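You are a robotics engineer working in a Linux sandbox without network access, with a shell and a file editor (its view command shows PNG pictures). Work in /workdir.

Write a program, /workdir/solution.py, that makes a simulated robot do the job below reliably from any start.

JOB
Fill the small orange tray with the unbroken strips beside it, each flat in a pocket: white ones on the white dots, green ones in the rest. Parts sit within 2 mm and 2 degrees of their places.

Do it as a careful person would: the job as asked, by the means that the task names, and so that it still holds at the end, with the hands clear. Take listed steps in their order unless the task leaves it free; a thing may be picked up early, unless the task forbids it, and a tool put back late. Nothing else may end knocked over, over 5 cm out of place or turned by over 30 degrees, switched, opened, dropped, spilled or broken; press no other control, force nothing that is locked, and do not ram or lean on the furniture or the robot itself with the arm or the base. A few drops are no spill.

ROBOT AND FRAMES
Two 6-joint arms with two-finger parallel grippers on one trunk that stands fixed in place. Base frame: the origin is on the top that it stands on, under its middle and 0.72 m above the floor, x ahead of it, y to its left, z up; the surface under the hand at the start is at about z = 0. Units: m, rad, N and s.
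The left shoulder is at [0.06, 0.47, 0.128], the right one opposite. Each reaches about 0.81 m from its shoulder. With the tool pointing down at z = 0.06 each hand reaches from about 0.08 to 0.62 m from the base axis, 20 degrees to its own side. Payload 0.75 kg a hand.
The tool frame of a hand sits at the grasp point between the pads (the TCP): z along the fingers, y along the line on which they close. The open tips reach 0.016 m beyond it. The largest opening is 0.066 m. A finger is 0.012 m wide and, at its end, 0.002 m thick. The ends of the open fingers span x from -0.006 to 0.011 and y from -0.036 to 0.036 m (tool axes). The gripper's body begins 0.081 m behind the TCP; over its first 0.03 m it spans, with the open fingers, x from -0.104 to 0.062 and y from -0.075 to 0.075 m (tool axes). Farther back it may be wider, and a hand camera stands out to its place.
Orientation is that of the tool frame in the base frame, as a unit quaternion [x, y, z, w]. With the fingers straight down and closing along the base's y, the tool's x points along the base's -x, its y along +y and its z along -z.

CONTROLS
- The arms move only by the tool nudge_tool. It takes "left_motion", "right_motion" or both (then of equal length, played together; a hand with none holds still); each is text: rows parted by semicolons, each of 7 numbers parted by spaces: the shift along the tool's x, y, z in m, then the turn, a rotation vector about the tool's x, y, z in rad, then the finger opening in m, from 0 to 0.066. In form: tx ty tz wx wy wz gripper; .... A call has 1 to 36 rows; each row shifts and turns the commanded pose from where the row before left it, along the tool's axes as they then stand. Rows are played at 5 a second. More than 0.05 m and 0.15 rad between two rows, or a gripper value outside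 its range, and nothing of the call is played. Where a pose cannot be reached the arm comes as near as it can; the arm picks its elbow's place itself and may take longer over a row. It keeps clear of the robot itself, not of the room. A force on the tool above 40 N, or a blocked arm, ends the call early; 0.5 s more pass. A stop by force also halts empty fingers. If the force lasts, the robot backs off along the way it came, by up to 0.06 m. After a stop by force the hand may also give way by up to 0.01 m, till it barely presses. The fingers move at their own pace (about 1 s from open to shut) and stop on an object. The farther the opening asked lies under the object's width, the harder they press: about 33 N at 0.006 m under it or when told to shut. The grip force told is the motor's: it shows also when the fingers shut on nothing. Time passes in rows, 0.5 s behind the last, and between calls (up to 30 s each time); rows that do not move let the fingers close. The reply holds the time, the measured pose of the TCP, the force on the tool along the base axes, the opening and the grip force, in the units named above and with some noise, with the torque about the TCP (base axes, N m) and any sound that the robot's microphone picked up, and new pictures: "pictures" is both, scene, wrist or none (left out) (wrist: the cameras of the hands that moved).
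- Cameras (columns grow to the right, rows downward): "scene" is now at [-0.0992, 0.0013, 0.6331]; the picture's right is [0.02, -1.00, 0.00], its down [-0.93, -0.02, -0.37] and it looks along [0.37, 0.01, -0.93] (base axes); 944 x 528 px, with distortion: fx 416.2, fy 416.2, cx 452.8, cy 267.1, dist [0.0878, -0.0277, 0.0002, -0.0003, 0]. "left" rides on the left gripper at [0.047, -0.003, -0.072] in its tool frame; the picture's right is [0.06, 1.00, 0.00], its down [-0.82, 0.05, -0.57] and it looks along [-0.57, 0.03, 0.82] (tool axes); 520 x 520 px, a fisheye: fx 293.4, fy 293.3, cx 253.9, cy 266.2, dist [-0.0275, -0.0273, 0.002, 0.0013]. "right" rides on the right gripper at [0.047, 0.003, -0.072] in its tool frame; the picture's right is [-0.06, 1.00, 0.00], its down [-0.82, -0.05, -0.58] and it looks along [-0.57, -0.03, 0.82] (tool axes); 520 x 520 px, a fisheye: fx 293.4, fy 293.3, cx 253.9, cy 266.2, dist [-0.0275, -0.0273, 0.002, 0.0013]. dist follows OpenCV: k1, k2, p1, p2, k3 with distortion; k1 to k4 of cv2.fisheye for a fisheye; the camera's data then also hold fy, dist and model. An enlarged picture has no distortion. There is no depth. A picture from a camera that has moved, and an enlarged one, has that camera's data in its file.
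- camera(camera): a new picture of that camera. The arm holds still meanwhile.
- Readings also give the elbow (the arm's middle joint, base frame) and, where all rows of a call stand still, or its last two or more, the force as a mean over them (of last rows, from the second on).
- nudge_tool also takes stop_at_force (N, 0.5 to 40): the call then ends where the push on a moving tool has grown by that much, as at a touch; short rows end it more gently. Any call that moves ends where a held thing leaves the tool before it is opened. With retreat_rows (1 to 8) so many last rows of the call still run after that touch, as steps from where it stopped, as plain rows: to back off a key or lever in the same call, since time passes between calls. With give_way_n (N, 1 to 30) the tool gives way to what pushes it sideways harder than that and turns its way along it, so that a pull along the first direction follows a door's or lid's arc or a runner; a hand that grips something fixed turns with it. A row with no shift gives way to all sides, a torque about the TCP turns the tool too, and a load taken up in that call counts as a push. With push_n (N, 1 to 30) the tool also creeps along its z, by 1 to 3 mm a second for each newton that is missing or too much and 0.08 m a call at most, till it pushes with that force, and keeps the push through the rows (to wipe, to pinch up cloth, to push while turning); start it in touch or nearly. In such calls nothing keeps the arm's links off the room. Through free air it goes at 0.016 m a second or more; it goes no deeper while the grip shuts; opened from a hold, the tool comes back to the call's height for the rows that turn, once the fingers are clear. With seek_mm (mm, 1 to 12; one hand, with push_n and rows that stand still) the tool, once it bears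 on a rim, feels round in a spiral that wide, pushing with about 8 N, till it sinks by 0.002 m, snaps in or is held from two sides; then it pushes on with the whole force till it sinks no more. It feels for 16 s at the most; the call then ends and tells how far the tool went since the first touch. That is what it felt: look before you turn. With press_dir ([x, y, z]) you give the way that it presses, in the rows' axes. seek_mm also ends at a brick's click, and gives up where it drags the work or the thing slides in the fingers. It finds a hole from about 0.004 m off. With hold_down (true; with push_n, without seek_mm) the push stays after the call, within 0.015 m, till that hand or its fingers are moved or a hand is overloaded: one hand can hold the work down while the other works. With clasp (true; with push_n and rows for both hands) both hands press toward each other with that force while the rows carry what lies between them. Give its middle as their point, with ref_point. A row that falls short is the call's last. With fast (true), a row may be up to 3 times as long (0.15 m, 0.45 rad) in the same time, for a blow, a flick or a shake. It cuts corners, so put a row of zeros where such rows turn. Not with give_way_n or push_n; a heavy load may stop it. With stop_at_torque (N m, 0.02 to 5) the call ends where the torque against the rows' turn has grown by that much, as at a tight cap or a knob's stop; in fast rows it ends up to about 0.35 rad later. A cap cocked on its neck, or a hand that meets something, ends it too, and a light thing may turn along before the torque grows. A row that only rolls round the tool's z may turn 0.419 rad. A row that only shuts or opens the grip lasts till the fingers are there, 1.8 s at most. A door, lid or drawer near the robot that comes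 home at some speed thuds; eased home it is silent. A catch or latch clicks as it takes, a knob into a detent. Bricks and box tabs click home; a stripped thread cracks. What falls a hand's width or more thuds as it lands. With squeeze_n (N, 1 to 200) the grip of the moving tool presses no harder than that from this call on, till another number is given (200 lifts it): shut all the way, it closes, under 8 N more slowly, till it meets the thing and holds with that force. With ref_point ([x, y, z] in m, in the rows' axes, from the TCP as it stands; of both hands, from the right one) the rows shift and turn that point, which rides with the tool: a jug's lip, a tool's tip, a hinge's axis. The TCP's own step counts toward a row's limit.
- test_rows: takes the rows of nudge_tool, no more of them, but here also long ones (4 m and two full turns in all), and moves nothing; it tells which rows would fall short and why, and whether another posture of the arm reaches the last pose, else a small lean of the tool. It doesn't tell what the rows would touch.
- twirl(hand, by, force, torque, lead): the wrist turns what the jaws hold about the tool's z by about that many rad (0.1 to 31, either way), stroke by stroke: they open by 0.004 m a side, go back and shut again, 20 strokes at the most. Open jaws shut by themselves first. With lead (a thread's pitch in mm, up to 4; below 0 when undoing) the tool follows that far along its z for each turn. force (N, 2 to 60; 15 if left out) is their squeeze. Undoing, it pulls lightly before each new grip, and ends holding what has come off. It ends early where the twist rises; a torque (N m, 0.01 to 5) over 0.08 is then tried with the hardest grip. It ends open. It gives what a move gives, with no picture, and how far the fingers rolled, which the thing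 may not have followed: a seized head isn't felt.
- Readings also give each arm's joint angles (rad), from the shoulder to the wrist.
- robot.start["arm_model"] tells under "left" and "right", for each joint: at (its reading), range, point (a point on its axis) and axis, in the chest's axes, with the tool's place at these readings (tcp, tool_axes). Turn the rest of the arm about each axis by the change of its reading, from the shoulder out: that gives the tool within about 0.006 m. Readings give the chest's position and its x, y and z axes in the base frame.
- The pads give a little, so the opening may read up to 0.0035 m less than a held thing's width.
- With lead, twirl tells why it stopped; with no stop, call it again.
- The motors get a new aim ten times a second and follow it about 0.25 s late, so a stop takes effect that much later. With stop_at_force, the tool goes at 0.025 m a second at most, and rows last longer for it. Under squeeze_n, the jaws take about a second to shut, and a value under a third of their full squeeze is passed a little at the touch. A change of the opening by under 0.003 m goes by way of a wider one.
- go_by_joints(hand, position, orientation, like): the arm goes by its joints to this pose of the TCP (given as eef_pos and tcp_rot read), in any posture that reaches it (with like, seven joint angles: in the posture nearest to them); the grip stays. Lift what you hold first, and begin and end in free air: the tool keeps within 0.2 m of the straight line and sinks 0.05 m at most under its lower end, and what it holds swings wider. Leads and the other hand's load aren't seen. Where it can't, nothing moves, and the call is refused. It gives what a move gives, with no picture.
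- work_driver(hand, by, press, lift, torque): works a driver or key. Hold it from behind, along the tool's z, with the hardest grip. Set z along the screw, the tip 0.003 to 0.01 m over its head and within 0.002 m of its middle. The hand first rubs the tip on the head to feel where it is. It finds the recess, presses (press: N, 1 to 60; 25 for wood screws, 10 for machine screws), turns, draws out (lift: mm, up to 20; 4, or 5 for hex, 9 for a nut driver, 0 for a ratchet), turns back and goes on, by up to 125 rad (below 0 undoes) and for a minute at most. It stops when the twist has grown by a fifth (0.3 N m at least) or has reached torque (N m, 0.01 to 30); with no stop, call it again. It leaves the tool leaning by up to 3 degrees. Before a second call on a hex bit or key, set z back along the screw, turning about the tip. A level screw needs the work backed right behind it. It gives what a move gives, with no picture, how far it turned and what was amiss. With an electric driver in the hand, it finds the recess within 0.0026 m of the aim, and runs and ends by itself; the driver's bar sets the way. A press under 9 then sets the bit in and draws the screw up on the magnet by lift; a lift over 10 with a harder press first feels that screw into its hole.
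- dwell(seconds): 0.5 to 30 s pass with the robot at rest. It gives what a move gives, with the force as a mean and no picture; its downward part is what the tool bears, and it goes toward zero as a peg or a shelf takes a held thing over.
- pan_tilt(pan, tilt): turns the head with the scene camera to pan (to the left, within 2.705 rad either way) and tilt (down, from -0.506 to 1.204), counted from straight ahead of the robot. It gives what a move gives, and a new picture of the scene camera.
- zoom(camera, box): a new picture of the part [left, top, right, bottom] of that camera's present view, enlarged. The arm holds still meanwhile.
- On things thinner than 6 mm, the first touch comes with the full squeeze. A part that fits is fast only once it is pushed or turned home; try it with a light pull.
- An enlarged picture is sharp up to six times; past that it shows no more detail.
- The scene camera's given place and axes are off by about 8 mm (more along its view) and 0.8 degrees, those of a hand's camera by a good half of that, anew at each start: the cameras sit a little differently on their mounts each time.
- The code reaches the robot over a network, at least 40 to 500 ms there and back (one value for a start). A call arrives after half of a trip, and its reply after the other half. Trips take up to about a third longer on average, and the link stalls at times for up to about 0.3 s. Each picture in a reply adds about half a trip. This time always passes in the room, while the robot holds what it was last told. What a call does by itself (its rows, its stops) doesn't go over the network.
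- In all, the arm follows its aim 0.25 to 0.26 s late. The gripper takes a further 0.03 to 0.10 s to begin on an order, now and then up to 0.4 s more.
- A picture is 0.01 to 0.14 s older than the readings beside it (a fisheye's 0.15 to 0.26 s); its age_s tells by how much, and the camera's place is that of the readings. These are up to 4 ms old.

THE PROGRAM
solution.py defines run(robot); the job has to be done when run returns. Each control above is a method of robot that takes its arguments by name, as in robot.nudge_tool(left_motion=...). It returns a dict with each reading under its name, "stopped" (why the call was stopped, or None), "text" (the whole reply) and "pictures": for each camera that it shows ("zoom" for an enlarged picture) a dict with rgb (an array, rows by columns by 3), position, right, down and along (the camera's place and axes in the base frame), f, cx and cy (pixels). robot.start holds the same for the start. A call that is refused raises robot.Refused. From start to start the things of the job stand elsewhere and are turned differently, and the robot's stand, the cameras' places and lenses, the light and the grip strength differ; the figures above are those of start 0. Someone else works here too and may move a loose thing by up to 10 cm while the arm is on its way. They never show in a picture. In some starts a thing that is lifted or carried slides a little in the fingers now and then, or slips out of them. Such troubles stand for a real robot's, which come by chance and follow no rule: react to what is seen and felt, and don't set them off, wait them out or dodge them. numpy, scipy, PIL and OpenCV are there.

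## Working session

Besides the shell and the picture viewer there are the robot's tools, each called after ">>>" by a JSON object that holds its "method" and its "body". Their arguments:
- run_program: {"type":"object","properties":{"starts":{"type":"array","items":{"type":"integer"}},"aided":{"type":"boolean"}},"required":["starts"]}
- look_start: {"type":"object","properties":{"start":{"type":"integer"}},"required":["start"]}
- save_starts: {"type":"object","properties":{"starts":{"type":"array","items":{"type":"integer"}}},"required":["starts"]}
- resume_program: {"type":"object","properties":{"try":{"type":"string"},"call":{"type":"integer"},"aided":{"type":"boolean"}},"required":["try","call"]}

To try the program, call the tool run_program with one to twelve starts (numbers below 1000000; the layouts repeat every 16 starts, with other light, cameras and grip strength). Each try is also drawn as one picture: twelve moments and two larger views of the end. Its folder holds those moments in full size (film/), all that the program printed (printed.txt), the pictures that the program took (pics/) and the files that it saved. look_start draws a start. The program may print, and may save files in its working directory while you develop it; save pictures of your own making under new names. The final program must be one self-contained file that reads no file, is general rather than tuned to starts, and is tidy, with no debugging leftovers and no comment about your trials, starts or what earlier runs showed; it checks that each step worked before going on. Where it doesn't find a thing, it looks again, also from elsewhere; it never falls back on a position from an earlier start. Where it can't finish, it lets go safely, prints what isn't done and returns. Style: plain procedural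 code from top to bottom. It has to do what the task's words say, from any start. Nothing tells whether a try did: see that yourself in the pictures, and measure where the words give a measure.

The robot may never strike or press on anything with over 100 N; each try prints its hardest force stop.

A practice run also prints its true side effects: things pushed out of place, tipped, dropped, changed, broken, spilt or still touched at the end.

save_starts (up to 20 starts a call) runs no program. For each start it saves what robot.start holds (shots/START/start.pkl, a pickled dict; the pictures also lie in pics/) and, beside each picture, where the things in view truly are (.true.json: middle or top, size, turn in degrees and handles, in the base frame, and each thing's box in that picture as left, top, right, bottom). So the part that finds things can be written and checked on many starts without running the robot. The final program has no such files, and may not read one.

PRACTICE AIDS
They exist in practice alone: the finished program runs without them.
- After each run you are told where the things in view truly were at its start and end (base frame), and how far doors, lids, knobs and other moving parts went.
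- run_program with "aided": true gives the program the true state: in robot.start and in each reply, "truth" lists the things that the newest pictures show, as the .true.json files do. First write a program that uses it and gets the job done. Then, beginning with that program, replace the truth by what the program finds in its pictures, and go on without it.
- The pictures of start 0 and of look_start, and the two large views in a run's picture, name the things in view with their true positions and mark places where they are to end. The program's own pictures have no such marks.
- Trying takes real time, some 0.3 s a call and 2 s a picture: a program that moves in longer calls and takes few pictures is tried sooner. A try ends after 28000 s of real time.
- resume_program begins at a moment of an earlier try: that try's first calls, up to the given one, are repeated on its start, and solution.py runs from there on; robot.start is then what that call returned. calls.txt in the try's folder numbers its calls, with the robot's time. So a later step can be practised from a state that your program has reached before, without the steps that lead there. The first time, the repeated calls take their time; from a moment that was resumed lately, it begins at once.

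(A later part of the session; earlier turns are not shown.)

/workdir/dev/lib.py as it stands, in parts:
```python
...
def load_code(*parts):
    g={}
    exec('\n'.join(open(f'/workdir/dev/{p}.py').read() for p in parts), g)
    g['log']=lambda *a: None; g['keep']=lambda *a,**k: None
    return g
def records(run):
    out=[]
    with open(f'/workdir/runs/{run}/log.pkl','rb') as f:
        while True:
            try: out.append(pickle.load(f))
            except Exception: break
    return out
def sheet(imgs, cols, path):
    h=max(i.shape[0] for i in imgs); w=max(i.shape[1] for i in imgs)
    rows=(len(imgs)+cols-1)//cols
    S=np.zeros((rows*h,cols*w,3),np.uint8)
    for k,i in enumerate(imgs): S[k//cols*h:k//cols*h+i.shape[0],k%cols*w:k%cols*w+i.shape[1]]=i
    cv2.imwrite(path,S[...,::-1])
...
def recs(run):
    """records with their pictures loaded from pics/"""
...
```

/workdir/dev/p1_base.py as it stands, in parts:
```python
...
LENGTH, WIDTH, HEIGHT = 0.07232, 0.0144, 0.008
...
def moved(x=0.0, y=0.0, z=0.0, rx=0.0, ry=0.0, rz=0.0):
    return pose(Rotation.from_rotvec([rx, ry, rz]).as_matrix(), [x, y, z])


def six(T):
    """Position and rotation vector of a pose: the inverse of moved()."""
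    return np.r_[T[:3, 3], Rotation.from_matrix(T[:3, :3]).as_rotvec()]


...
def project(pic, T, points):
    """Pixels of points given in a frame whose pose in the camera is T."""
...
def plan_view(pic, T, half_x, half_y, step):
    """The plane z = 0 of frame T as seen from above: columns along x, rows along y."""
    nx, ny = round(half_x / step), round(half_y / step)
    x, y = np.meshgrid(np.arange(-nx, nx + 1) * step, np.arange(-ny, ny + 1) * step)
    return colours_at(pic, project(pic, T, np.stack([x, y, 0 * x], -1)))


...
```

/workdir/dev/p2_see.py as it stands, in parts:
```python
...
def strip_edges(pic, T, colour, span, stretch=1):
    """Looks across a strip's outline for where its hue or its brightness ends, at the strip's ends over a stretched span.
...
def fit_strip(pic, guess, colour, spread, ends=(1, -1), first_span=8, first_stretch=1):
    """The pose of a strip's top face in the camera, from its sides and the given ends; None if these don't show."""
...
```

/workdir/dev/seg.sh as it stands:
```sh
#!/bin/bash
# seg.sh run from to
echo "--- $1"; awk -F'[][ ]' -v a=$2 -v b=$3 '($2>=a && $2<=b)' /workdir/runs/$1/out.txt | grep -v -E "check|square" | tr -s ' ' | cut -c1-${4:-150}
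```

View /workdir/dev/v.png

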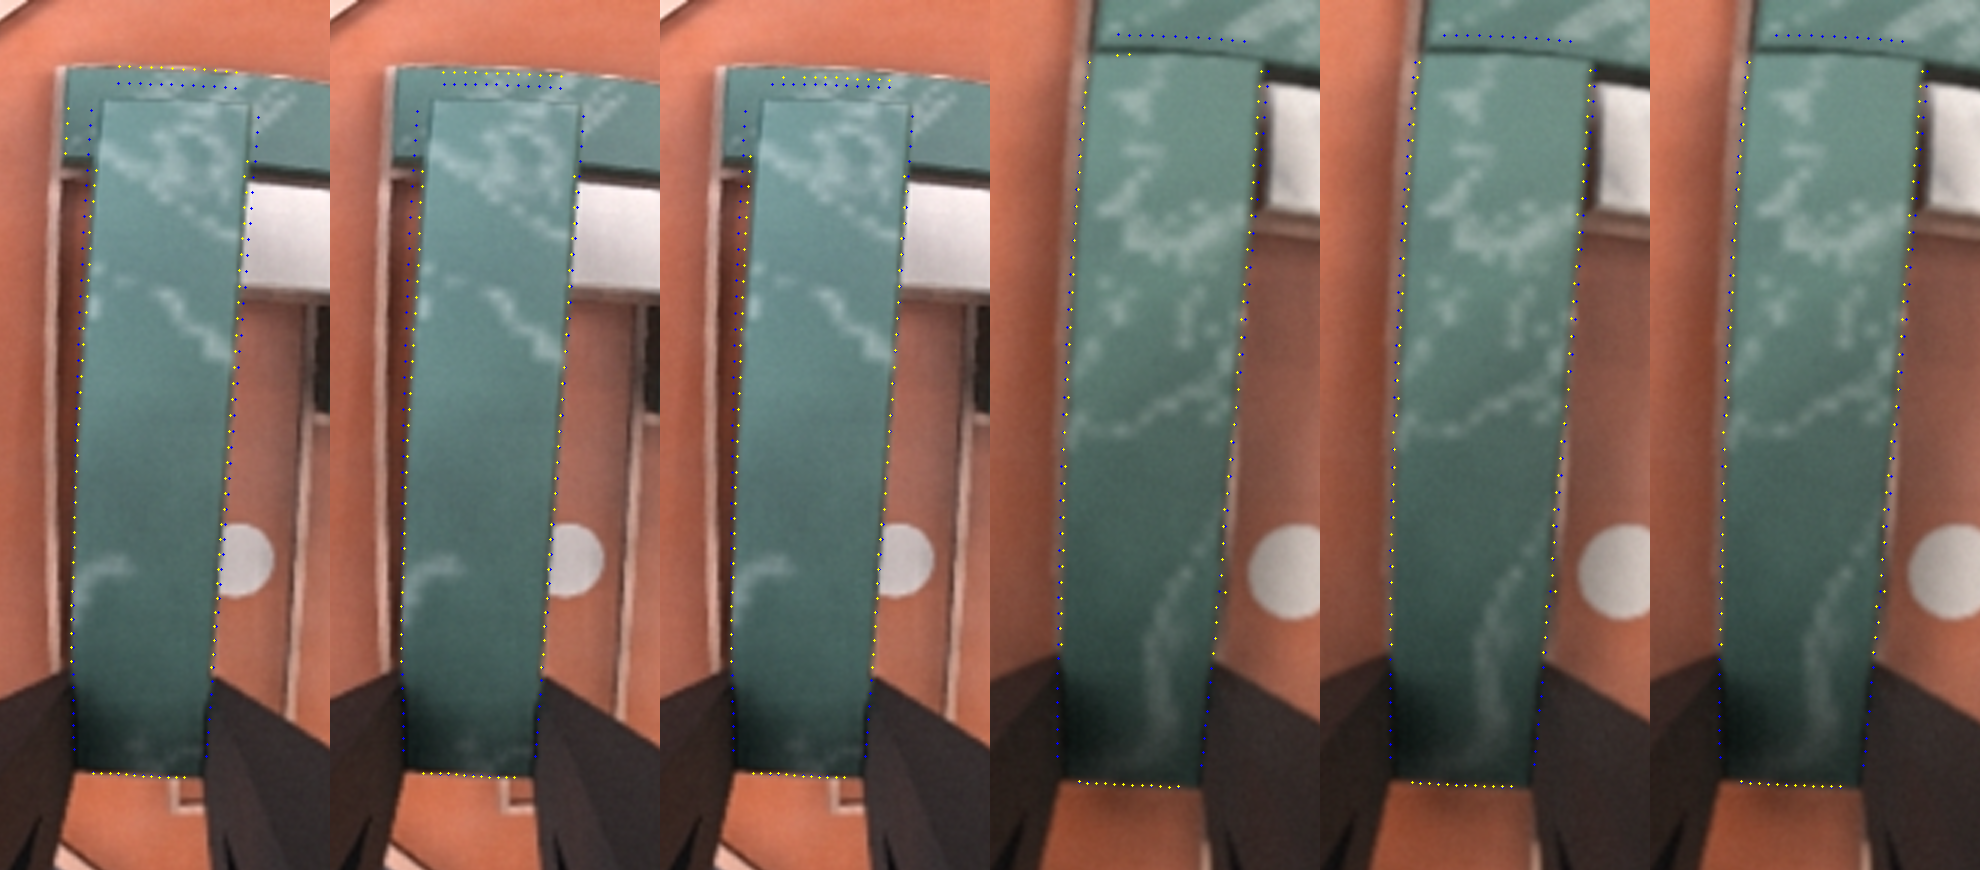

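```bash
cd /workdir/dev; cat mkfits.py t_edges.py; ./seg.sh 019_start30 407 476 200 | grep -v -E "free pitch"; grep survey ../runs/019_start30/out.txt | cut -c1-420 | tail -9; cat > e5.py <<'E'
from lib import *
g=load_code('p1_base','p2_see','p2_tray'); globals().update({k:v for k,v in g.items() if not k.startswith('__')})
R=recs('019_start30'); imgs=[]
for t,n,d in R:
    if t=='survey' and 300<n<490:
        pic=d['pic']; v=plan_view(pic,inv(pic['pose'])@moved(0.36,-0.05,HEIGHT),0.12,0.12,0.0006).astype(np.uint8).copy()
        cv2.putText(v,str(n),(3,14),0,0.5,(0,255,255),1); imgs.append(v)
    if t in('coarse',) and 420<n<470: imgs.append(cv2.resize(d['pic']['rgb'],(401,401)))
sheet(imgs,4,'v.png')
E
python e5.py
```

```text
"""collects strip-fit cases into fits.pkl"""
from lib import *
globals().update(load_code('p1_base','p2_see','p2_tray'))
import re
cases=[]
for run in sys.argv[1:]:
    R=recs(run); trays={n:d for t,n,d in R if t=='wtray'}
    kind={}; hold=0; state='pick'
    lines=open(f'/workdir/runs/{run}/out.txt').read().split('\n')
    for l in lines:
        if not l: continue
        n=int(l.split()[0][1:])
        if ' pick ' in l: state='pick'; hold+=1
        if '   gap ' in l: state='held'
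        if '    tray ' in l and n not in kind and state=='held': state='laid'
        if '    strip ' in l and n not in kind: kind[n]=(state,hold)
    first={}
    for t,n,d in R:
        if t=='wstrip' and len(d['ends'])==2:
            st,h=kind[n]
            g=first.setdefault(h,d['guess']) if st=='held' else d['guess']
            cases.append(dict(run=run,n=n,kind=st,hold=(run,h),pic=d['pic'],guess=g,colour=d['colour'],old=d['T'],tray=trays[n]['T'] if n in trays else None))
pickle.dump(cases,open('/tmp/fits.pkl','wb')); print(len(cases))
from lib import *
G=load_code('p1_base','p2_see','p2_tray'); globals().update(G)
if len(sys.argv)>1: exec(open(sys.argv[1]).read(),G)
cases=pickle.load(open('/tmp/fits.pkl','rb'))
heel=moved(LENGTH/2,0,0)
for c in cases:
    c['T']=G['fit_strip'](c['pic'],c['guess'],c['colour'],[0.005,0.005,0.005,0.001,0.001,0.05]); c['share']=c['pic']['debug'][3]
np.set_printoptions(precision=2)
for col in ('green','white'):
  for kind in ('pick','held','laid'):
    cs=[c for c in cases if c['kind']==kind and c['colour']==col]
    bad=[c for c in cs if c['T'] is None]; ok=[c for c in cs if c['T'] is not None]
    print(col,kind,len(cs),'fail',len(bad),'share',np.mean([c['share'] for c in cs],0),'p5',np.percentile([c['share'] for c in cs],5,axis=0))
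    if bad: print('     ',' '.join(f"{c['run'][9:]}:{c['n']}/{c['share'].argmin()}" for c in bad[:14]))
    if kind=='held':
        D=[]
        for h in sorted({c['hold'] for c in ok}):
            hs=[c for c in ok if c['hold']==h]
            D+=[six(inv(hs[0]['T']@heel)@c['T']@heel)[[0,1,2,5]]*1e3 for c in hs[1:]]
        D=np.array(D); print('      vs hover: mean',D.mean(0),'sd',D.std(0),'max',np.abs(D).max(0))
    D=np.array([six(inv((c['guess'])@heel)@c['T']@heel)[[0,1,2,5]]*1e3 for c in ok]); print('      vs guess: mean',D.mean(0),'sd',D.std(0),'max',np.abs(D).max(0))
--- 019_start30
[407 741s] tray 240 [240] [-0.5 0.1 0.3 -1.7 2.4 -3.2]
[407 741s] strip 2 [100. 93.2 100. 100. ] [ 0.3 -0.3 -0.1 0. -0. -10.5]
[407 741s] laid 11 white [ 0.3 0.3 -0.1 -10.5]
[407 741s] === pocket 12 1
[423 741s] pick right green [ 397.7 -46.4 8. -116.2] cost 5.85 rake [-24. 0. -3.3 -0. 400. 0. ] 0.012
[427 760s] near [array([8., 4., 0.])]
[427 760s] strip 2 [100. 100. 100.] [-0.6 -1.3 0.9 0. -0. -3.8]
[429 764s] settle [ 0.4 2.3 -5.4]
[430 766s] settle [-0.3 3.5 -6.5]
[431 767s] settle [-0.2 0.9 -2.4]
[432 768s] settle [ 0.2 0.3 -0.6]
[434 772s] REPLY nudge_tool None ['right hand out of reach, approached as far as the arm can: row 1 (row 1: joint 2 at its end (1 is at the shoulder); short by 0.02 m and 0.017 rad)']
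[434 772s] TROUBLE a move ended early
[439 781s] tray 506
[440 781s] survey [162.8 8.9 35.7] 12 laid gwgwggwgwggwgwg [('w', 4.0, -146.0, 1.0), ('g', 56.0, -326.0, 1.0), ('g', 424.0, -50.0, 0.94)]
[440 781s] === pocket 12 2
[442 781s] pick right green [ 423.7 -50.4 8. 1466.1] cost 2.26 shift [29. 0. -3.3 0. -0. 0. ] 0.012
[444 793s] near [array([10. , 2. , 52.4])]
[444 793s] strip 2 [100. 100. 100. 100.] [ -0.4 0.3 1.2 -0. 0.1 -35.1]
[446 797s] settle [-1.3 -1.3 1. ]
[447 798s] settle [-2.1 -1.7 -0.5]
[448 799s] settle [-1.2 -1.1 -4.3]
[449 801s] settle [-1.7 -1.2 -4.7]
[450 802s] settle [-1.9 -0.8 -8.2]
[451 804s] settle [-2.6 -1.4 -6. ]
[452 805s] settle [-2.8 -1.9 -5. ]
[453 806s] settle [-3.8 -2.2 -9.9]
[453 806s] TROUBLE something holds the hand back
[457 817s] tray 509
[458 817s] survey [162.8 8.8 35.7] 12 laid gwgwggwgwggwgwg [('w', 4.0, -146.0, 1.0), ('g', 56.0, -326.0, 1.0), ('g', 424.0, -50.0, 0.97)]
[458 817s] === pocket 12 3
[460 817s] pick right green [ 423.7 -50.4 8. -1675.5] cost 2.3 shift [29. 0. -3.3 0. -0. 0. ] 0.012
[462 829s] near [array([-6. , -2. , 52.4])]
[462 829s] strip 2 [ 95.5 100. 100. 100. ] [ -0.7 0.1 0.6 -0. 0. -32.9]
[464 832s] settle [ 2.2 0.1 -1.5]
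[465 834s] settle [1.1 0.3 1.3]
[466 835s] settle [ 2. 0.9 -2.1]
[467 836s] settle [ 2.4 0.9 -2.1]
[468 837s] settle [ 0.2 -0.6 1.3]
[469 838s] settle [ 0.3 -0.3 -1. ]
[470 839s] strip 2 [ 95.5 100. 100. 100. ] [ 0.2 0.2 0.3 -0. 0.2 -2.8]
[470 839s] grip miss [ 0.6 -0.3 -0.7]
[472 841s] gap 0.0133
[474 843s] put down [ 305. 90. 8. -0. -0. -1570.8]
[278 501s] survey [163.5   8.7  41.7] 9 laid gwgwggwgwggwgwg [('w', 4.0, -146.0, 1.0), ('w', -34.0, 274.0, 1.0), ('g', 2.0, 206.0, 1.0), ('g', -26.0, 118.0, 1.0), ('g', 56.0, -326.0, 0.99), ('g', 398.0, -46.0, 0.98)]
[305 559s] survey [163.5   8.7  41.7] 9 laid gwgwggwgwggwgwg [('w', 4.0, -146.0, 1.0), ('w', -34.0, 274.0, 1.0), ('g', -26.0, 118.0, 1.0), ('g', 308.0, -92.0, 1.0), ('g', 56.0, -326.0, 0.99), ('g', 398.0, -46.0, 0.98)]
[361 651s] survey [163.2   6.8  31.6] 10 laid gwgwggwgwggwgwg [('w', 4.0, -146.0, 1.0), ('w', -34.0, 274.0, 1.0), ('g', 210.0, 196.0, 1.0), ('g', 56.0, -326.0, 0.99), ('g', 398.0, -46.0, 0.99)]
[440 781s] survey [162.8   8.9  35.7] 12 laid gwgwggwgwggwgwg [('w', 4.0, -146.0, 1.0), ('g', 56.0, -326.0, 1.0), ('g', 424.0, -50.0, 0.94)]
[458 817s] survey [162.8   8.8  35.7] 12 laid gwgwggwgwggwgwg [('w', 4.0, -146.0, 1.0), ('g', 56.0, -326.0, 1.0), ('g', 424.0, -50.0, 0.97)]
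[483 869s] survey [162.8   8.9  35.7] 12 laid gwgwggwgwggwgwg [('w', 4.0, -146.0, 1.0), ('g', 56.0, -326.0, 1.0), ('g', 308.0, 86.0, 0.99)]
[537 998s] survey [162.9   9.3  35. ] 13 laid gwgwggwgwggwgwg [('w', 356.0, 78.0, 1.0), ('g', 56.0, -326.0, 1.0)]
[606 1121s] survey [162.3  10.5  31.2] 14 laid gwgwggwgwggwgwg [('g', 310.0, 92.0, 1.0)]
[634 1186s] survey [161.7  11.5  24.3] 15 laid gwgwggwgwggwgwg []
```

View /workdir/dev/v.png

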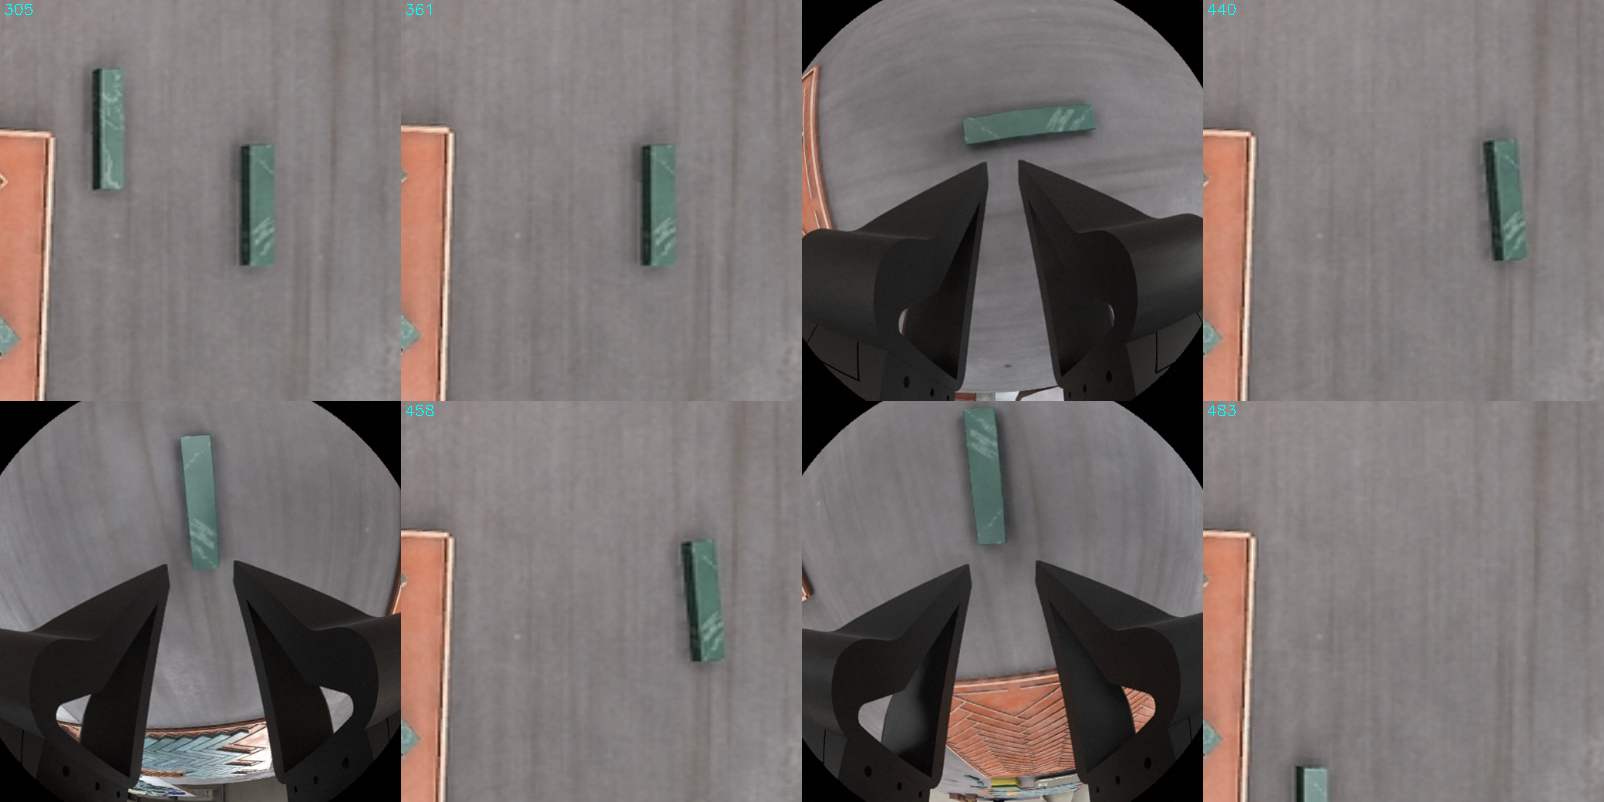

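```bash
cd /workdir/dev; cat > e6.py <<'E'
from lib import *
R=records(sys.argv[1]); a,b=int(sys.argv[2]),int(sys.argv[3])
for t,n,d in R:
    if t=='travel' and a<=n<=b:
        w=d['way']
        print(n,len(w),'goal',(w[-1]*1e3)[:3],'move',((w[-1]-w[0])*1e3)[[0,1,2,4]],'miss',((w[-1]-d['read'])*1e3)[[0,1,2,4]],'lead',d['lead'][[0,1,2,4]],'bias',(d['bias']*1e3)[[0,1,2,4]],'fr',(d['friction']*1e3)[[0,1,2,4]])
E
python e6.py 019_start30 443 470 | tr -s ' '
```

```text
443 33 goal [837.1 980.7 580.8] move [ 846.6 1363.7 -1467.3 103.7] miss [ -3.1 -12.6 45.5 -25.1] lead [-1. 0.5 1. -1. ] bias [ 0.7 -4.4 5.6 -6.9] fr [ 2.8 11.5 12. 2.7]
445 5 goal [ 850. 1039.9 524.7] move [ 9.7 45.8 -8.7 -29.2] miss [ 4.4 -29.5 74.9 -23.1] lead [ 1. 1. -1. -1.] bias [-0.8 -4.4 10.6 -8.4] fr [ 3.4 11.5 12.8 3.2]
446 5 goal [ 850. 1041.1 552.4] move [ 4.4 -28.3 102.5 -52. ] miss [ 1.2 -18.7 33.4 -15.4] lead [ 1. -1. 1. -1.] bias [ 1.4 -9.4 15.6 -9.9] fr [ 4.3 9.5 10.8 3.2]
447 2 goal [ 850. 1041.1 552.4] move [ 1.2 -18.7 33.4 -15.4] miss [ 0. -15.1 31.2 -11. ] lead [ 0.6 -1. 1. -1. ] bias [ 2. -14.4 20.6 -11.4] fr [ 4.5 11.5 12.8 3.2]
448 2 goal [ 850. 1041.1 552.4] move [ 0. -15.1 31.2 -11. ] miss [ 0. -3.6 21.4 -12.4] lead [ 0. -1. 1. -1.] bias [ 2. -19.4 25.6 -12.9] fr [ 4.5 13.5 12.8 3.2]
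449 3 goal [ 850. 1041.1 552.4] move [ 0. -3.6 21.4 -12.4] miss [ 0.2 0.9 13.8 -5.2] lead [ 0. -1. 1. -1.] bias [ 2. -21.2 30. -14.4] fr [ 4.5 14.2 12.8 3.2]
450 3 goal [ 850. 1041.1 552.4] move [ 0.2 0.9 13.8 -5.2] miss [ 0.3 1.9 23.7 -15.9] lead [ 0.1 0.5 1. -1. ] bias [ 2. -20.8 30. -15.1] fr [ 4.5 14.1 12.8 3.2]
451 4 goal [ 850. 1041.1 552.4] move [ 0.3 1.9 23.7 -15.9] miss [ 0.5 -7.3 34.5 -17.4] lead [ 0.1 1. 1. -1. ] bias [ 2. -20.8 30. -16.6] fr [ 4.5 14.1 12.8 3.2]
452 3 goal [ 850. 1041.1 552.4] move [ 0.5 -7.3 34.5 -17.4] miss [ 0.1 -3. 22.6 -6. ] lead [ 0.2 -1. 1. -1. ] bias [ 2. -24.4 30. -18.1] fr [ 4.5 12.7 12.8 3.2]
453 3 goal [ 850. 1041.1 552.4] move [ 0.1 -3. 22.6 -6. ] miss [ -0. -0.4 33.8 -13.7] lead [ 0. -1. 1. -1.] bias [ 2. -25.9 30. -19. ] fr [ 4.5 13.3 12.8 3.2]
454 4 goal [ 850.1 1056.3 408.9] move [ -0. 14.8 -109.7 94.9] miss [ -0. -66. 160.1 -79.6] lead [-0. 1. -1. 1.] bias [ 1.4 -9.4 15.6 -9.9] fr [ 4.3 9.5 10.8 3.2]
455 35 goal [ -9.1 -380.7 2040.6] move [ -859.2 -1503.1 1791.8 -254.5] miss [-14.8 17.7 -28.6 17.9] lead [-1. 1. -1. 1.] bias [ 1.4 -14.4 20.6 -11.4] fr [4.3 7.5 8.8 2.6]
461 34 goal [ 771.8 703.9 1101.2] move [ 766.1 1102.4 -968. -128.8] miss [ 11.5 11.9 -11.9 5.2] lead [-1. 1. 1. -1.] bias [-3.6 -9.4 15.6 -9.9] fr [ 6.3 9.5 10.8 3.2]
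463 5 goal [ 781.3 741.6 1095.5] move [ 20.9 50.6 -19.5 -24. ] miss [-2.1 -2.6 14.6 -0.2] lead [ 1. 1. -1. -1.] bias [ 1.4 -4.4 10.6 -9.1] fr [ 4.3 11.5 8.8 2.9]
464 5 goal [ 781.3 751.9 1107.5] move [ -2.1 7.8 26.7 -22.6] miss [-0.4 -2. 8.8 -2.9] lead [-1. 1. 1. -1.] bias [ 0.4 -5.7 15.6 -9.1] fr [ 3.8 11. 6.8 2.9]
465 2 goal [ 781.3 751.9 1107.5] move [-0.4 -2. 8.8 -2.9] miss [-0.3 -1. -2.8 9.6] lead [-0.2 -1. 1. -1. ] bias [ 0.2 -6.6 20. -9.5] fr [ 3.9 10.6 8.6 3.1]
466 2 goal [ 781.3 751.9 1107.5] move [-0.3 -1. -2.8 9.6] miss [-0.5 -0.9 8.9 -2.1] lead [-0.1 -0.5 -1. 1. ] bias [ 0.2 -7.1 18.6 -8.1] fr [ 3.9 10.8 8. 2.5]
467 2 goal [ 781.3 751.9 1107.5] move [-0.5 -0.9 8.9 -2.1] miss [-1. -2.5 11.8 -3.5] lead [-0.3 -0.5 1. -1. ] bias [ 0.2 -7.1 23. -8.4] fr [ 3.9 10.8 6.2 2.4]
468 2 goal [ 781.3 751.9 1107.5] move [-1. -2.5 11.8 -3.5] miss [-0.6 0.7 -5.7 6.8] lead [-0.5 -1. 1. -1. ] bias [ 0.2 -7.1 28. -8.9] fr [ 3.9 10.8 8.2 2.6]
469 2 goal [ 781.3 751.9 1107.5] move [-0.6 0.7 -5.7 6.8] miss [ 0.5 -0.9 4.9 -6.2] lead [-0.3 0.3 -1. 1. ] bias [ 0.2 -6.8 25.2 -7.9] fr [ 3.9 10.7 7.1 2.2]
```

```bash
cd /workdir/dev; nproc; free -g | head -2; time python mkfits.py $(cd ../runs; ls -d 019_*) ; cat > t_cost.py <<'E'
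from lib import *
from multiprocessing import Pool
G=load_code('p1_base','p2_see','p2_tray'); globals().update(G)
cv2.setNumThreads(1)
cases=pickle.load(open('/tmp/fits.pkl','rb'))
def cost(pic,T,colour):
    if T is None: return 1.0
    points, along, seen, good = strip_edges(pic, T, colour, 2.5)
    return np.mean(np.where(good, np.minimum(norm(seen-project(pic,T,points),axis=1),1.0),1.0)**2)
def work(i):
    c=cases[i]; out=[]
    for ends,h,s in (((1,-1),0.005,0.001),((1,),2e-5,0.001),((1,-1),0.005,0.1),((1,),0.005,0.1)):
        T=fit_strip(c['pic'],c['guess'],c['colour'],[0.005,0.005,h,0.001,s,0.05],ends)
        out.append(np.r_[cost(c['pic'],T,c['colour']), six(inv(c['guess'])@T)*1e3 if T is not None else np.full(6,np.nan)])
    return dict({k:c[k] for k in ('run','n','kind','hold','colour')},F=np.array(out))
with Pool() as p: res=p.map(work,range(len(cases)),8)
pickle.dump(res,open('/tmp/cost.pkl','wb'))
E
time OMP_NUM_THREADS=1 python t_cost.py
```

```text
2
               total        used        free      shared  buff/cache   available
Mem:               3           0           3           0           0           3
953
real	0m35.754s
user	0m28.343s
sys	0m5.336s

real	0m57.324s
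user	1m48.648s
sys	0m1.042s
```

```bash
cd /workdir/dev; cat > e7.py <<'E'
from lib import *
np.set_printoptions(precision=2)
res=pickle.load(open('/tmp/cost.pkl','rb'))
for col in ('green','white'):
  for kind in ('pick','held','laid'):
    F=np.array([c['F'] for c in res if c['kind']==kind and c['colour']==col])
    print(col,kind,len(F),'cost med',np.median(F[:,:,0],0),'p95',np.percentile(F[:,:,0],95,axis=0),'pitch2',np.nanpercentile(F[:,2,5],[2,16,50,84,98]).round(),'pitch1',np.nanpercentile(F[:,3,5],[2,16,50,84,98]).round())
for run in sorted({c['run'] for c in res})[:5]:
    print(run)
    for h in sorted({c['hold'] for c in res if c['run']==run}):
        cs=[c for c in res if c['hold']==h]
        print('  ',h[1],cs[0]['colour'][0],' '.join(f"{c['kind'][0]}{c['F'][2,5]:.0f}" for c in cs),'| z',' '.join(f"{c['F'][0,3]:.1f}" for c in cs if c['kind']=='held'),'| c',' '.join(f"{c['F'][0,0]*100:.0f}/{c['F'][1,0]*100:.0f}/{c['F'][2,0]*100:.0f}" for c in cs if c['kind']=='held'))
E
python e7.py | cut -c1-170
```

```text
green pick 205 cost med [0.12 0.2  0.1  0.16] p95 [0.32 0.41 0.24 0.3 ] pitch2 [-54.  -2.  15.  30.  47.] pitch1 [-30.  -8.  13.  32.  49.]
green held 290 cost med [0.26 0.32 0.23 0.29] p95 [1.   0.54 1.   0.37] pitch2 [-86. -33.   9.  30.  46.] pitch1 [-74. -33.  -3.  19.  38.]
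green laid 84 cost med [0.11 0.13 0.1  0.16] p95 [0.2  0.27 0.17 0.24] pitch2 [-77. -44.   3.  31.  57.] pitch1 [-75. -44. -14.  15.  34.]
white pick 135 cost med [0.11 0.22 0.11 0.17] p95 [0.52 0.42 0.51 0.32] pitch2 [-28.  -8.   8.  20.  27.] pitch1 [-30.  -6.  13.  28.  47.]
white held 183 cost med [0.25 0.3  0.24 0.31] p95 [1.   0.47 1.   0.38] pitch2 [-76.  -9.  10.  23.  36.] pitch1 [-73. -25.  -4.  22.  47.]
white laid 56 cost med [0.08 0.1  0.08 0.14] p95 [0.15 0.21 0.13 0.19] pitch2 [-49. -20.  -6.   4.  21.] pitch1 [-37. -10.   4.  14.  37.]
019_start17
   1 g p17 p2 h6 h-8 h36 l57 | z -0.0 -0.0 0.8 | c 16/16/16 28/28/28 39/100/33
   2 w p17 p18 h12 h23 h23 l-16 | z 0.3 0.3 0.6 | c 21/26/22 20/23/18 23/37/20
   3 g p24 p18 h13 h-54 h-62 h38 l-31 | z -0.2 -0.7 -0.6 1.1 | c 17/22/16 29/44/25 32/46/29 26/55/19
   4 w p-11 p1 h8 h11 h13 l-20 | z 0.3 0.4 0.9 | c 31/36/30 22/29/22 22/39/21
   5 g p-9 p-13 h-2 h-14 h32 l33 | z 0.1 0.0 0.6 | c 17/19/16 25/25/23 24/43/18
   6 g p32 p33 h12 h-50 h31 l-8 | z -0.1 -0.4 0.5 | c 22/23/23 29/37/20 21/35/18
   7 w p-21 p4 h-13 h-28 h10 l-6 | z 0.1 -0.0 0.7 | c 27/28/27 23/23/20 23/40/23
   8 g p34 p23 h-6 h-22 h10 l-32 | z -0.3 -0.3 -0.2 | c 28/34/28 26/30/22 28/29/27
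   9 w p-15 p3 h-15 h-5 h-11 h20 l-1 | z 0.0 0.0 0.0 0.4 | c 25/26/25 18/18/18 22/22/22 22/32/22
   10 g p30 p31 h10 h-73 h-71 h5 l-51 | z -0.2 -0.5 -0.7 0.4 | c 25/30/24 34/46/20 33/50/18 25/35/25
   11 g p-56 p-24 hnan | z nan | c 100/100/100
019_start18
   1 g p-18 p-3 h7 h-20 h10 h-14 h21 h-23 h-7 h46 l56 | z 0.0 -0.0 0.1 0.0 0.1 -0.1 0.1 0.8 | c 17/17/17 22/22/22 19/19/20 24/24/23 19/19/17 23/23/22 23/23/22 26/44/19
   2 w p22 p18 h27 h14 h35 l-7 | z -0.1 0.2 0.4 | c 32/35/27 31/32/31 33/40/26
   3 g p22 p18 h9 h22 h45 l32 | z -0.4 -0.4 0.3 | c 17/28/17 29/36/24 32/37/21
   4 w p-9 p7 h-4 h6 h27 l-8 | z 0.3 0.3 0.6 | c 23/25/22 21/25/21 21/32/19
   5 g p-20 p-2 h-6 h-0 h35 l2 | z 0.1 0.2 0.6 | c 18/19/19 23/24/23 30/42/26
   6 g p27 p15 p16 h10 h-2 h42 l4 | z -0.2 -0.2 0.4 | c 21/24/20 26/28/26 30/38/23
   7 w p21 p12 h-2 h6 h5 h30 l1 | z -0.0 0.0 0.0 0.3 | c 27/27/27 20/20/20 19/19/19 27/36/20
   8 g p47 p25 p33 h13 h-46 h1 l-46 | z -0.4 -0.5 0.4 | c 24/34/23 29/42/19 33/41/33
   9 w p37 p24 h5 h12 h7 h32 l23 | z 0.1 0.2 0.2 0.4 | c 25/27/26 24/25/24 22/24/21 28/40/23
   10 g p10 p20 h14 h1 h47 l4 | z -0.3 -0.1 0.4 | c 23/30/22 19/19/18 34/43/20
   11 g p10 p-16 hnan h-3 h33 l6 | z nan -0.1 0.4 | c 100/32/100 22/23/22 23/29/20
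   12 w pnan pnan | z  | c 
   13 w p-11 p8 hnan h11 h28 l9 | z nan -0.1 0.4 | c 100/30/100 18/19/17 20/27/18
   14 g p-4 p6 hnan h19 h30 l-19 | z nan 0.1 0.5 | c 100/30/100 21/22/20 24/32/21
   15 w p-8 p6 | z  | c 
   16 w p-23 p1 hnan h-1 h14 l-10 | z nan -0.1 0.5 | c 100/29/100 20/20/20 19/29/19
   17 g p28 p9 hnan h19 h35 l-8 | z nan -0.1 0.2 | c 100/32/100 21/22/21 25/26/22
019_start20
   1 g p27 p18 h7 h17 h43 l-5 | z -0.1 -0.0 0.4 | c 20/21/19 20/20/18 28/38/19
   2 w p-2 p-0 h15 h23 h40 l-5 | z 0.3 0.3 0.7 | c 25/29/24 24/27/22 27/42/20
   3 g p26 p10 h-3 h9 h50 l47 | z -0.4 -0.3 0.5 | c 18/26/18 19/24/19 29/37/20
   4 w p-30 p13 p26 h-6 h4 h8 l-66 | z 0.8 0.1 0.3 | c 19/31/19 24/25/24 20/26/20
   5 g p28 p22 h3 h6 h-21 l-104 | z -0.1 0.0 0.2 | c 19/19/19 20/21/20 31/33/30
   6 g p49 p22 h16 h17 h24 l2 | z -0.5 -0.5 -0.0 | c 22/32/22 28/38/30 19/19/18
   7 w p-5 p21 h-13 h-6 h28 l5 | z -0.1 0.0 0.4 | c 27/27/27 21/21/21 24/31/21
   8 g p41 p13 h-28 h-46 h-9 l-16 | z -1.3 -1.1 -0.4 | c 27/49/24 24/49/20 23/33/23
   9 w p8 p16 h-7 h-21 h29 l-38 | z -0.3 -0.8 0.1 | c 27/32/27 24/40/23 27/28/25
   10 g p28 p18 h8 h-17 h-49 l-35 | z -0.5 -0.4 -0.4 | c 24/34/24 21/30/21 30/38/23
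   11 g p15 p5 h-42 hnan h32 l9 | z 1.2 nan 0.5 | c 36/37/31 100/33/100 24/36/20
   12 w pnan pnan | z  | c 
   13 w p24 p-3 h-36 hnan hnan hnan hnan h-18 h-4 l-38 | z 1.8 nan nan nan nan -0.3 0.7 | c 34/39/31 100/35/100 100/35/100 100/35/100 100/35/100 25/29/23 23/33/23
   14 g p37 p17 h-77 hnan hnan hnan h-60 h-31 h-11 l-59 | z 1.9 nan nan -0.6 -1.4 -1.1 0.2 | c 46/38/32 100/32/100 100/31/100 33/38/100 34/54/29 28/48/27 26/29/25
   15 w p-4 p-4 | z  | c 
   16 w p8 p-4 hnan h-20 h8 l-50 | z nan -0.5 0.7 | c 100/50/100 23/38/22 20/35/20
   17 g p22 p8 | z  | c 
   18 g p37 p18 h-35 h-10 h35 l10 | z 1.3 -0.6 0.6 | c 27/31/21 27/34/25 32/48/26
019_start22
   1 g p-1 p6 h9 h-39 h36 l23 | z -0.1 -0.4 0.8 | c 18/19/18 29/38/26 25/49/19
   2 w p17 p16 h25 h17 h32 l-9 | z 0.1 0.1 0.7 | c 28/29/27 26/27/25 30/46/26
   3 g p21 p17 h16 h4 h51 l39 | z -0.2 -0.2 0.6 | c 20/24/20 23/24/22 33/48/26
   4 w p21 p27 h21 h16 h30 l9 | z -0.1 -0.1 0.5 | c 21/25/19 27/29/27 29/38/26
   5 g p-1 p8 h7 h-34 h21 l-27 | z -0.1 -0.4 0.8 | c 19/19/18 26/36/22 28/42/26
   6 g p38 p31 h17 h-66 h27 l-18 | z -0.4 -0.7 0.3 | c 25/34/24 39/54/30 32/35/29
   7 w p21 p14 h-14 h-9 h15 l-0 | z -0.1 -0.1 0.0 | c 29/29/27 22/23/22 24/24/23
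   8 g p33 pnan h22 h-20 hnan l-29 | z -0.8 -0.9 nan | c 28/34/28 24/41/22 100/34/100
   9 w p-20 p-18 h-85 h-30 hnan l-2 | z -1.5 -0.7 nan | c 39/55/25 23/40/24 100/36/100
   10 g p-2 p1 h14 h-33 h-33 l-45 | z -0.2 -0.1 0.2 | c 25/29/25 26/27/22 28/31/23
   11 g p4 p22 h-38 hnan hnan h39 l41 | z 1.2 nan nan 0.5 | c 30/37/27 100/35/100 100/34/100 27/43/20
   12 w p-23 p17 h-91 h27 h9 l-2 | z nan nan 0.3 | c 100/38/42 100/34/30 24/29/23
   13 g p-6 p-56 | z  | c 
   14 g p7 p1 hnan hnan h28 l-22 | z nan nan 0.4 | c 100/38/100 100/36/100 27/33/23
   15 w p-11 p-7 | z  | c 
   16 w p26 p10 h-46 h11 h13 h-8 l-4 | z 2.0 0.3 0.4 0.5 | c 41/45/36 22/28/22 30/33/29 25/33/24
   17 g p-42 p-56 p-54 | z  | c 
   18 g p40 p27 hnan h29 h32 l-4 | z nan 0.0 0.1 | c 100/36/100 31/31/26 29/28/21
019_start23
   1 g p25 p5 h10 h10 h32 l26 | z -0.1 0.0 0.5 | c 20/21/20 19/19/19 23/34/20
   2 w p22 p13 h12 h10 h6 l-23 | z 0.1 0.1 0.6 | c 23/23/22 24/24/23 26/40/26
   3 g p15 p17 h14 h-54 h44 l-21 | z -0.1 -0.7 1.4 | c 17/18/16 30/48/21 31/100/19
   4 w p20 p14 h2 h17 h17 l-10 | z 0.7 0.5 0.9 | c 25/41/25 28/44/26 34/44/28
   5 g p-3 p13 h5 h15 h32 l12 | z 0.1 0.1 0.8 | c 17/18/18 20/21/20 32/45/29
   6 g p42 p21 h18 h-63 h40 l-29 | z 0.1 -0.3 0.9 | c 25/25/24 37/42/24 29/58/20
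   7 w p15 p16 h3 h-8 h28 l-7 | z 0.1 -0.0 0.5 | c 25/26/25 21/22/21 27/40/23
   8 g p2 p-5 h6 h-29 h23 l-56 | z -0.3 -0.2 0.1 | c 29/35/29 31/34/25 25/26/24
   9 w p1 p1 h-1 h-8 h-7 h24 l-15 | z 0.3 0.0 0.1 0.8 | c 24/30/24 18/19/18 19/19/19 23/44/23
   10 g p-15 p14 h13 h-36 h-33 h10 l-53 | z 0.1 -0.1 0.1 0.4 | c 27/27/26 25/26/20 28/29/21 22/35/21
   11 g p12 p26 hnan hnan h15 l32 | z nan nan 0.3 | c 100/32/100 100/31/100 26/30/25
   12 w p14 p12 hnan h36 h29 l22 | z nan -0.0 0.5 | c 100/33/100 32/33/29 28/40/26
   13 g p30 p20 hnan hnan h24 l-43 | z nan nan 0.4 | c 100/33/100 100/30/100 28/36/23
   14 w p23 p7 h-44 h3 h4 h23 l4 | z 2.4 -0.2 -0.3 0.9 | c 32/44/29 24/28/23 23/28/23 27/42/25
   15 g p-43 p-44 | z  | c 
   16 g p1 p1 h-108 h22 h33 l17 | z nan -0.3 0.3 | c 100/33/45 21/27/21 25/28/19
```

```bash
cd /workdir/dev; cat > e8.py <<'E'
from lib import *
np.set_printoptions(precision=2)
res=pickle.load(open('/tmp/cost.pkl','rb'))
for c in res:
    if c['run']=='019_start17' and c['n'] in (252,255,260): print(c['n']); print(c['F'])
H={}
for c in res: H.setdefault(c['hold'],[]).append(c)
rows=[]
for h,cs in sorted(H.items()):
    p=[c for c in cs if c['kind']=='pick']; q=[c for c in cs if c['kind']=='held']
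    if len(p)>1: 
        rows.append((p[-1]['F'][2,5],p[-1]['F'][3,5],q[0]['F'][2,5] if q else np.nan,q[0]['F'][3,5] if q else np.nan))
        if np.nanmax(np.abs(np.array(rows[-1])[[0,1,3]]-10),initial=0)>35: print(h,p[-1]['n'],cs[0]['colour'],np.round(rows[-1]))
rows=np.array(rows); print(np.nanpercentile(rows,[2,16,50,84,98],axis=0).T)
E
python e8.py | cut -c1-170
```

```text
252
[[  0.15  -1.31  -0.12  -0.2   -0.01  -0.21  14.8 ]
 [  0.15  -1.34  -0.12  -0.    -0.02  -0.12  14.77]
 [  0.11  -1.9   -0.11  -0.77  -0.02 -55.57  14.77]
 [  0.12  -1.63  -0.11  -1.01  -0.02 -46.14  14.48]]
255
[[  0.22  -0.06   0.44  -0.07   0.03  -0.16   6.03]
 [  0.22  -0.02   0.44  -0.     0.02   0.02   5.84]
 [  0.21  -0.39   0.45  -0.38   0.02 -24.05   5.48]
 [  0.25   0.58   0.44  -0.72  -0.     4.23   4.51]]
260
[[   1.       nan     nan     nan     nan     nan     nan]
 [   1.       nan     nan     nan     nan     nan     nan]
 [   1.       nan     nan     nan     nan     nan     nan]
 [   0.33   -1.12   -0.15   -3.44    0.01 -163.12   -1.1 ]]
('019_start17', 9) 207 white [  3.  37. -15. -31.]
('019_start17', 11) 255 green [ -24.    4.   nan -163.]
('019_start18', 4) 104 white [  7.  16.  -4. -48.]
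('019_start20', 16) 381 white [ -4.  16.  nan -84.]
('019_start22', 4) 91 white [27. 45. 21.  1.]
('019_start22', 7) 160 white [ 14.   2. -14. -26.]
('019_start22', 9) 206 white [-18. -19. -85. -92.]
('019_start22', 13) 295 green [-56.  -6.  nan  nan]
('019_start22', 17) 386 green [-54. -21.  nan  nan]
('019_start23', 8) 183 green [ -5. -30.   6. -14.]
('019_start23', 9) 207 white [  1.  45.  -1. -23.]
('019_start23', 13) 303 green [ 20.  50.  nan -17.]
('019_start23', 15) 354 green [-44.  -8.  nan  nan]
('019_start25', 1) 19 green [-0. 51.  5. -0.]
('019_start25', 2) 51 white [-26.  -8.  12. -12.]
('019_start25', 3) 73 green [ 27.  27. -39. -44.]
('019_start25', 7) 167 white [  5.  29. -66. -66.]
('019_start25', 14) 328 white [  nan    4.   nan -121.]
('019_start25', 15) 354 green [-38.   4.  nan  nan]
('019_start27', 4) 103 white [17. 49. 11. -5.]
('019_start27', 15) 375 white [ 11.  43.  -6. -28.]
('019_start29', 13) 302 green [ 15.  46.  10. -14.]
('019_start30', 1) 17 green [  5.  -6. -55. -53.]
('019_start30', 3) 73 green [ 20.  33. -50. -54.]
('019_start30', 4) 113 white [  3.   8.  -4. -95.]
('019_start30', 19) 490 green [ -6. -26.  nan  -2.]
('019_start30', 21) 549 white [-31. -28. -66.   4.]
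('019_start31', 2) 51 white [ 7. 56. 12. 12.]
('019_start31', 3) 76 green [ 20.  28. -86. -82.]
('019_start31', 8) 192 green [25. 46.  9. 21.]
[[-37.56   0.7   12.64  22.58  30.82]
 [-20.66   0.14  17.87  33.44  48.37]
 [-95.19 -40.39   5.46  15.31  23.67]
 [-92.21 -16.82  -2.66  10.64  22.02]]
```

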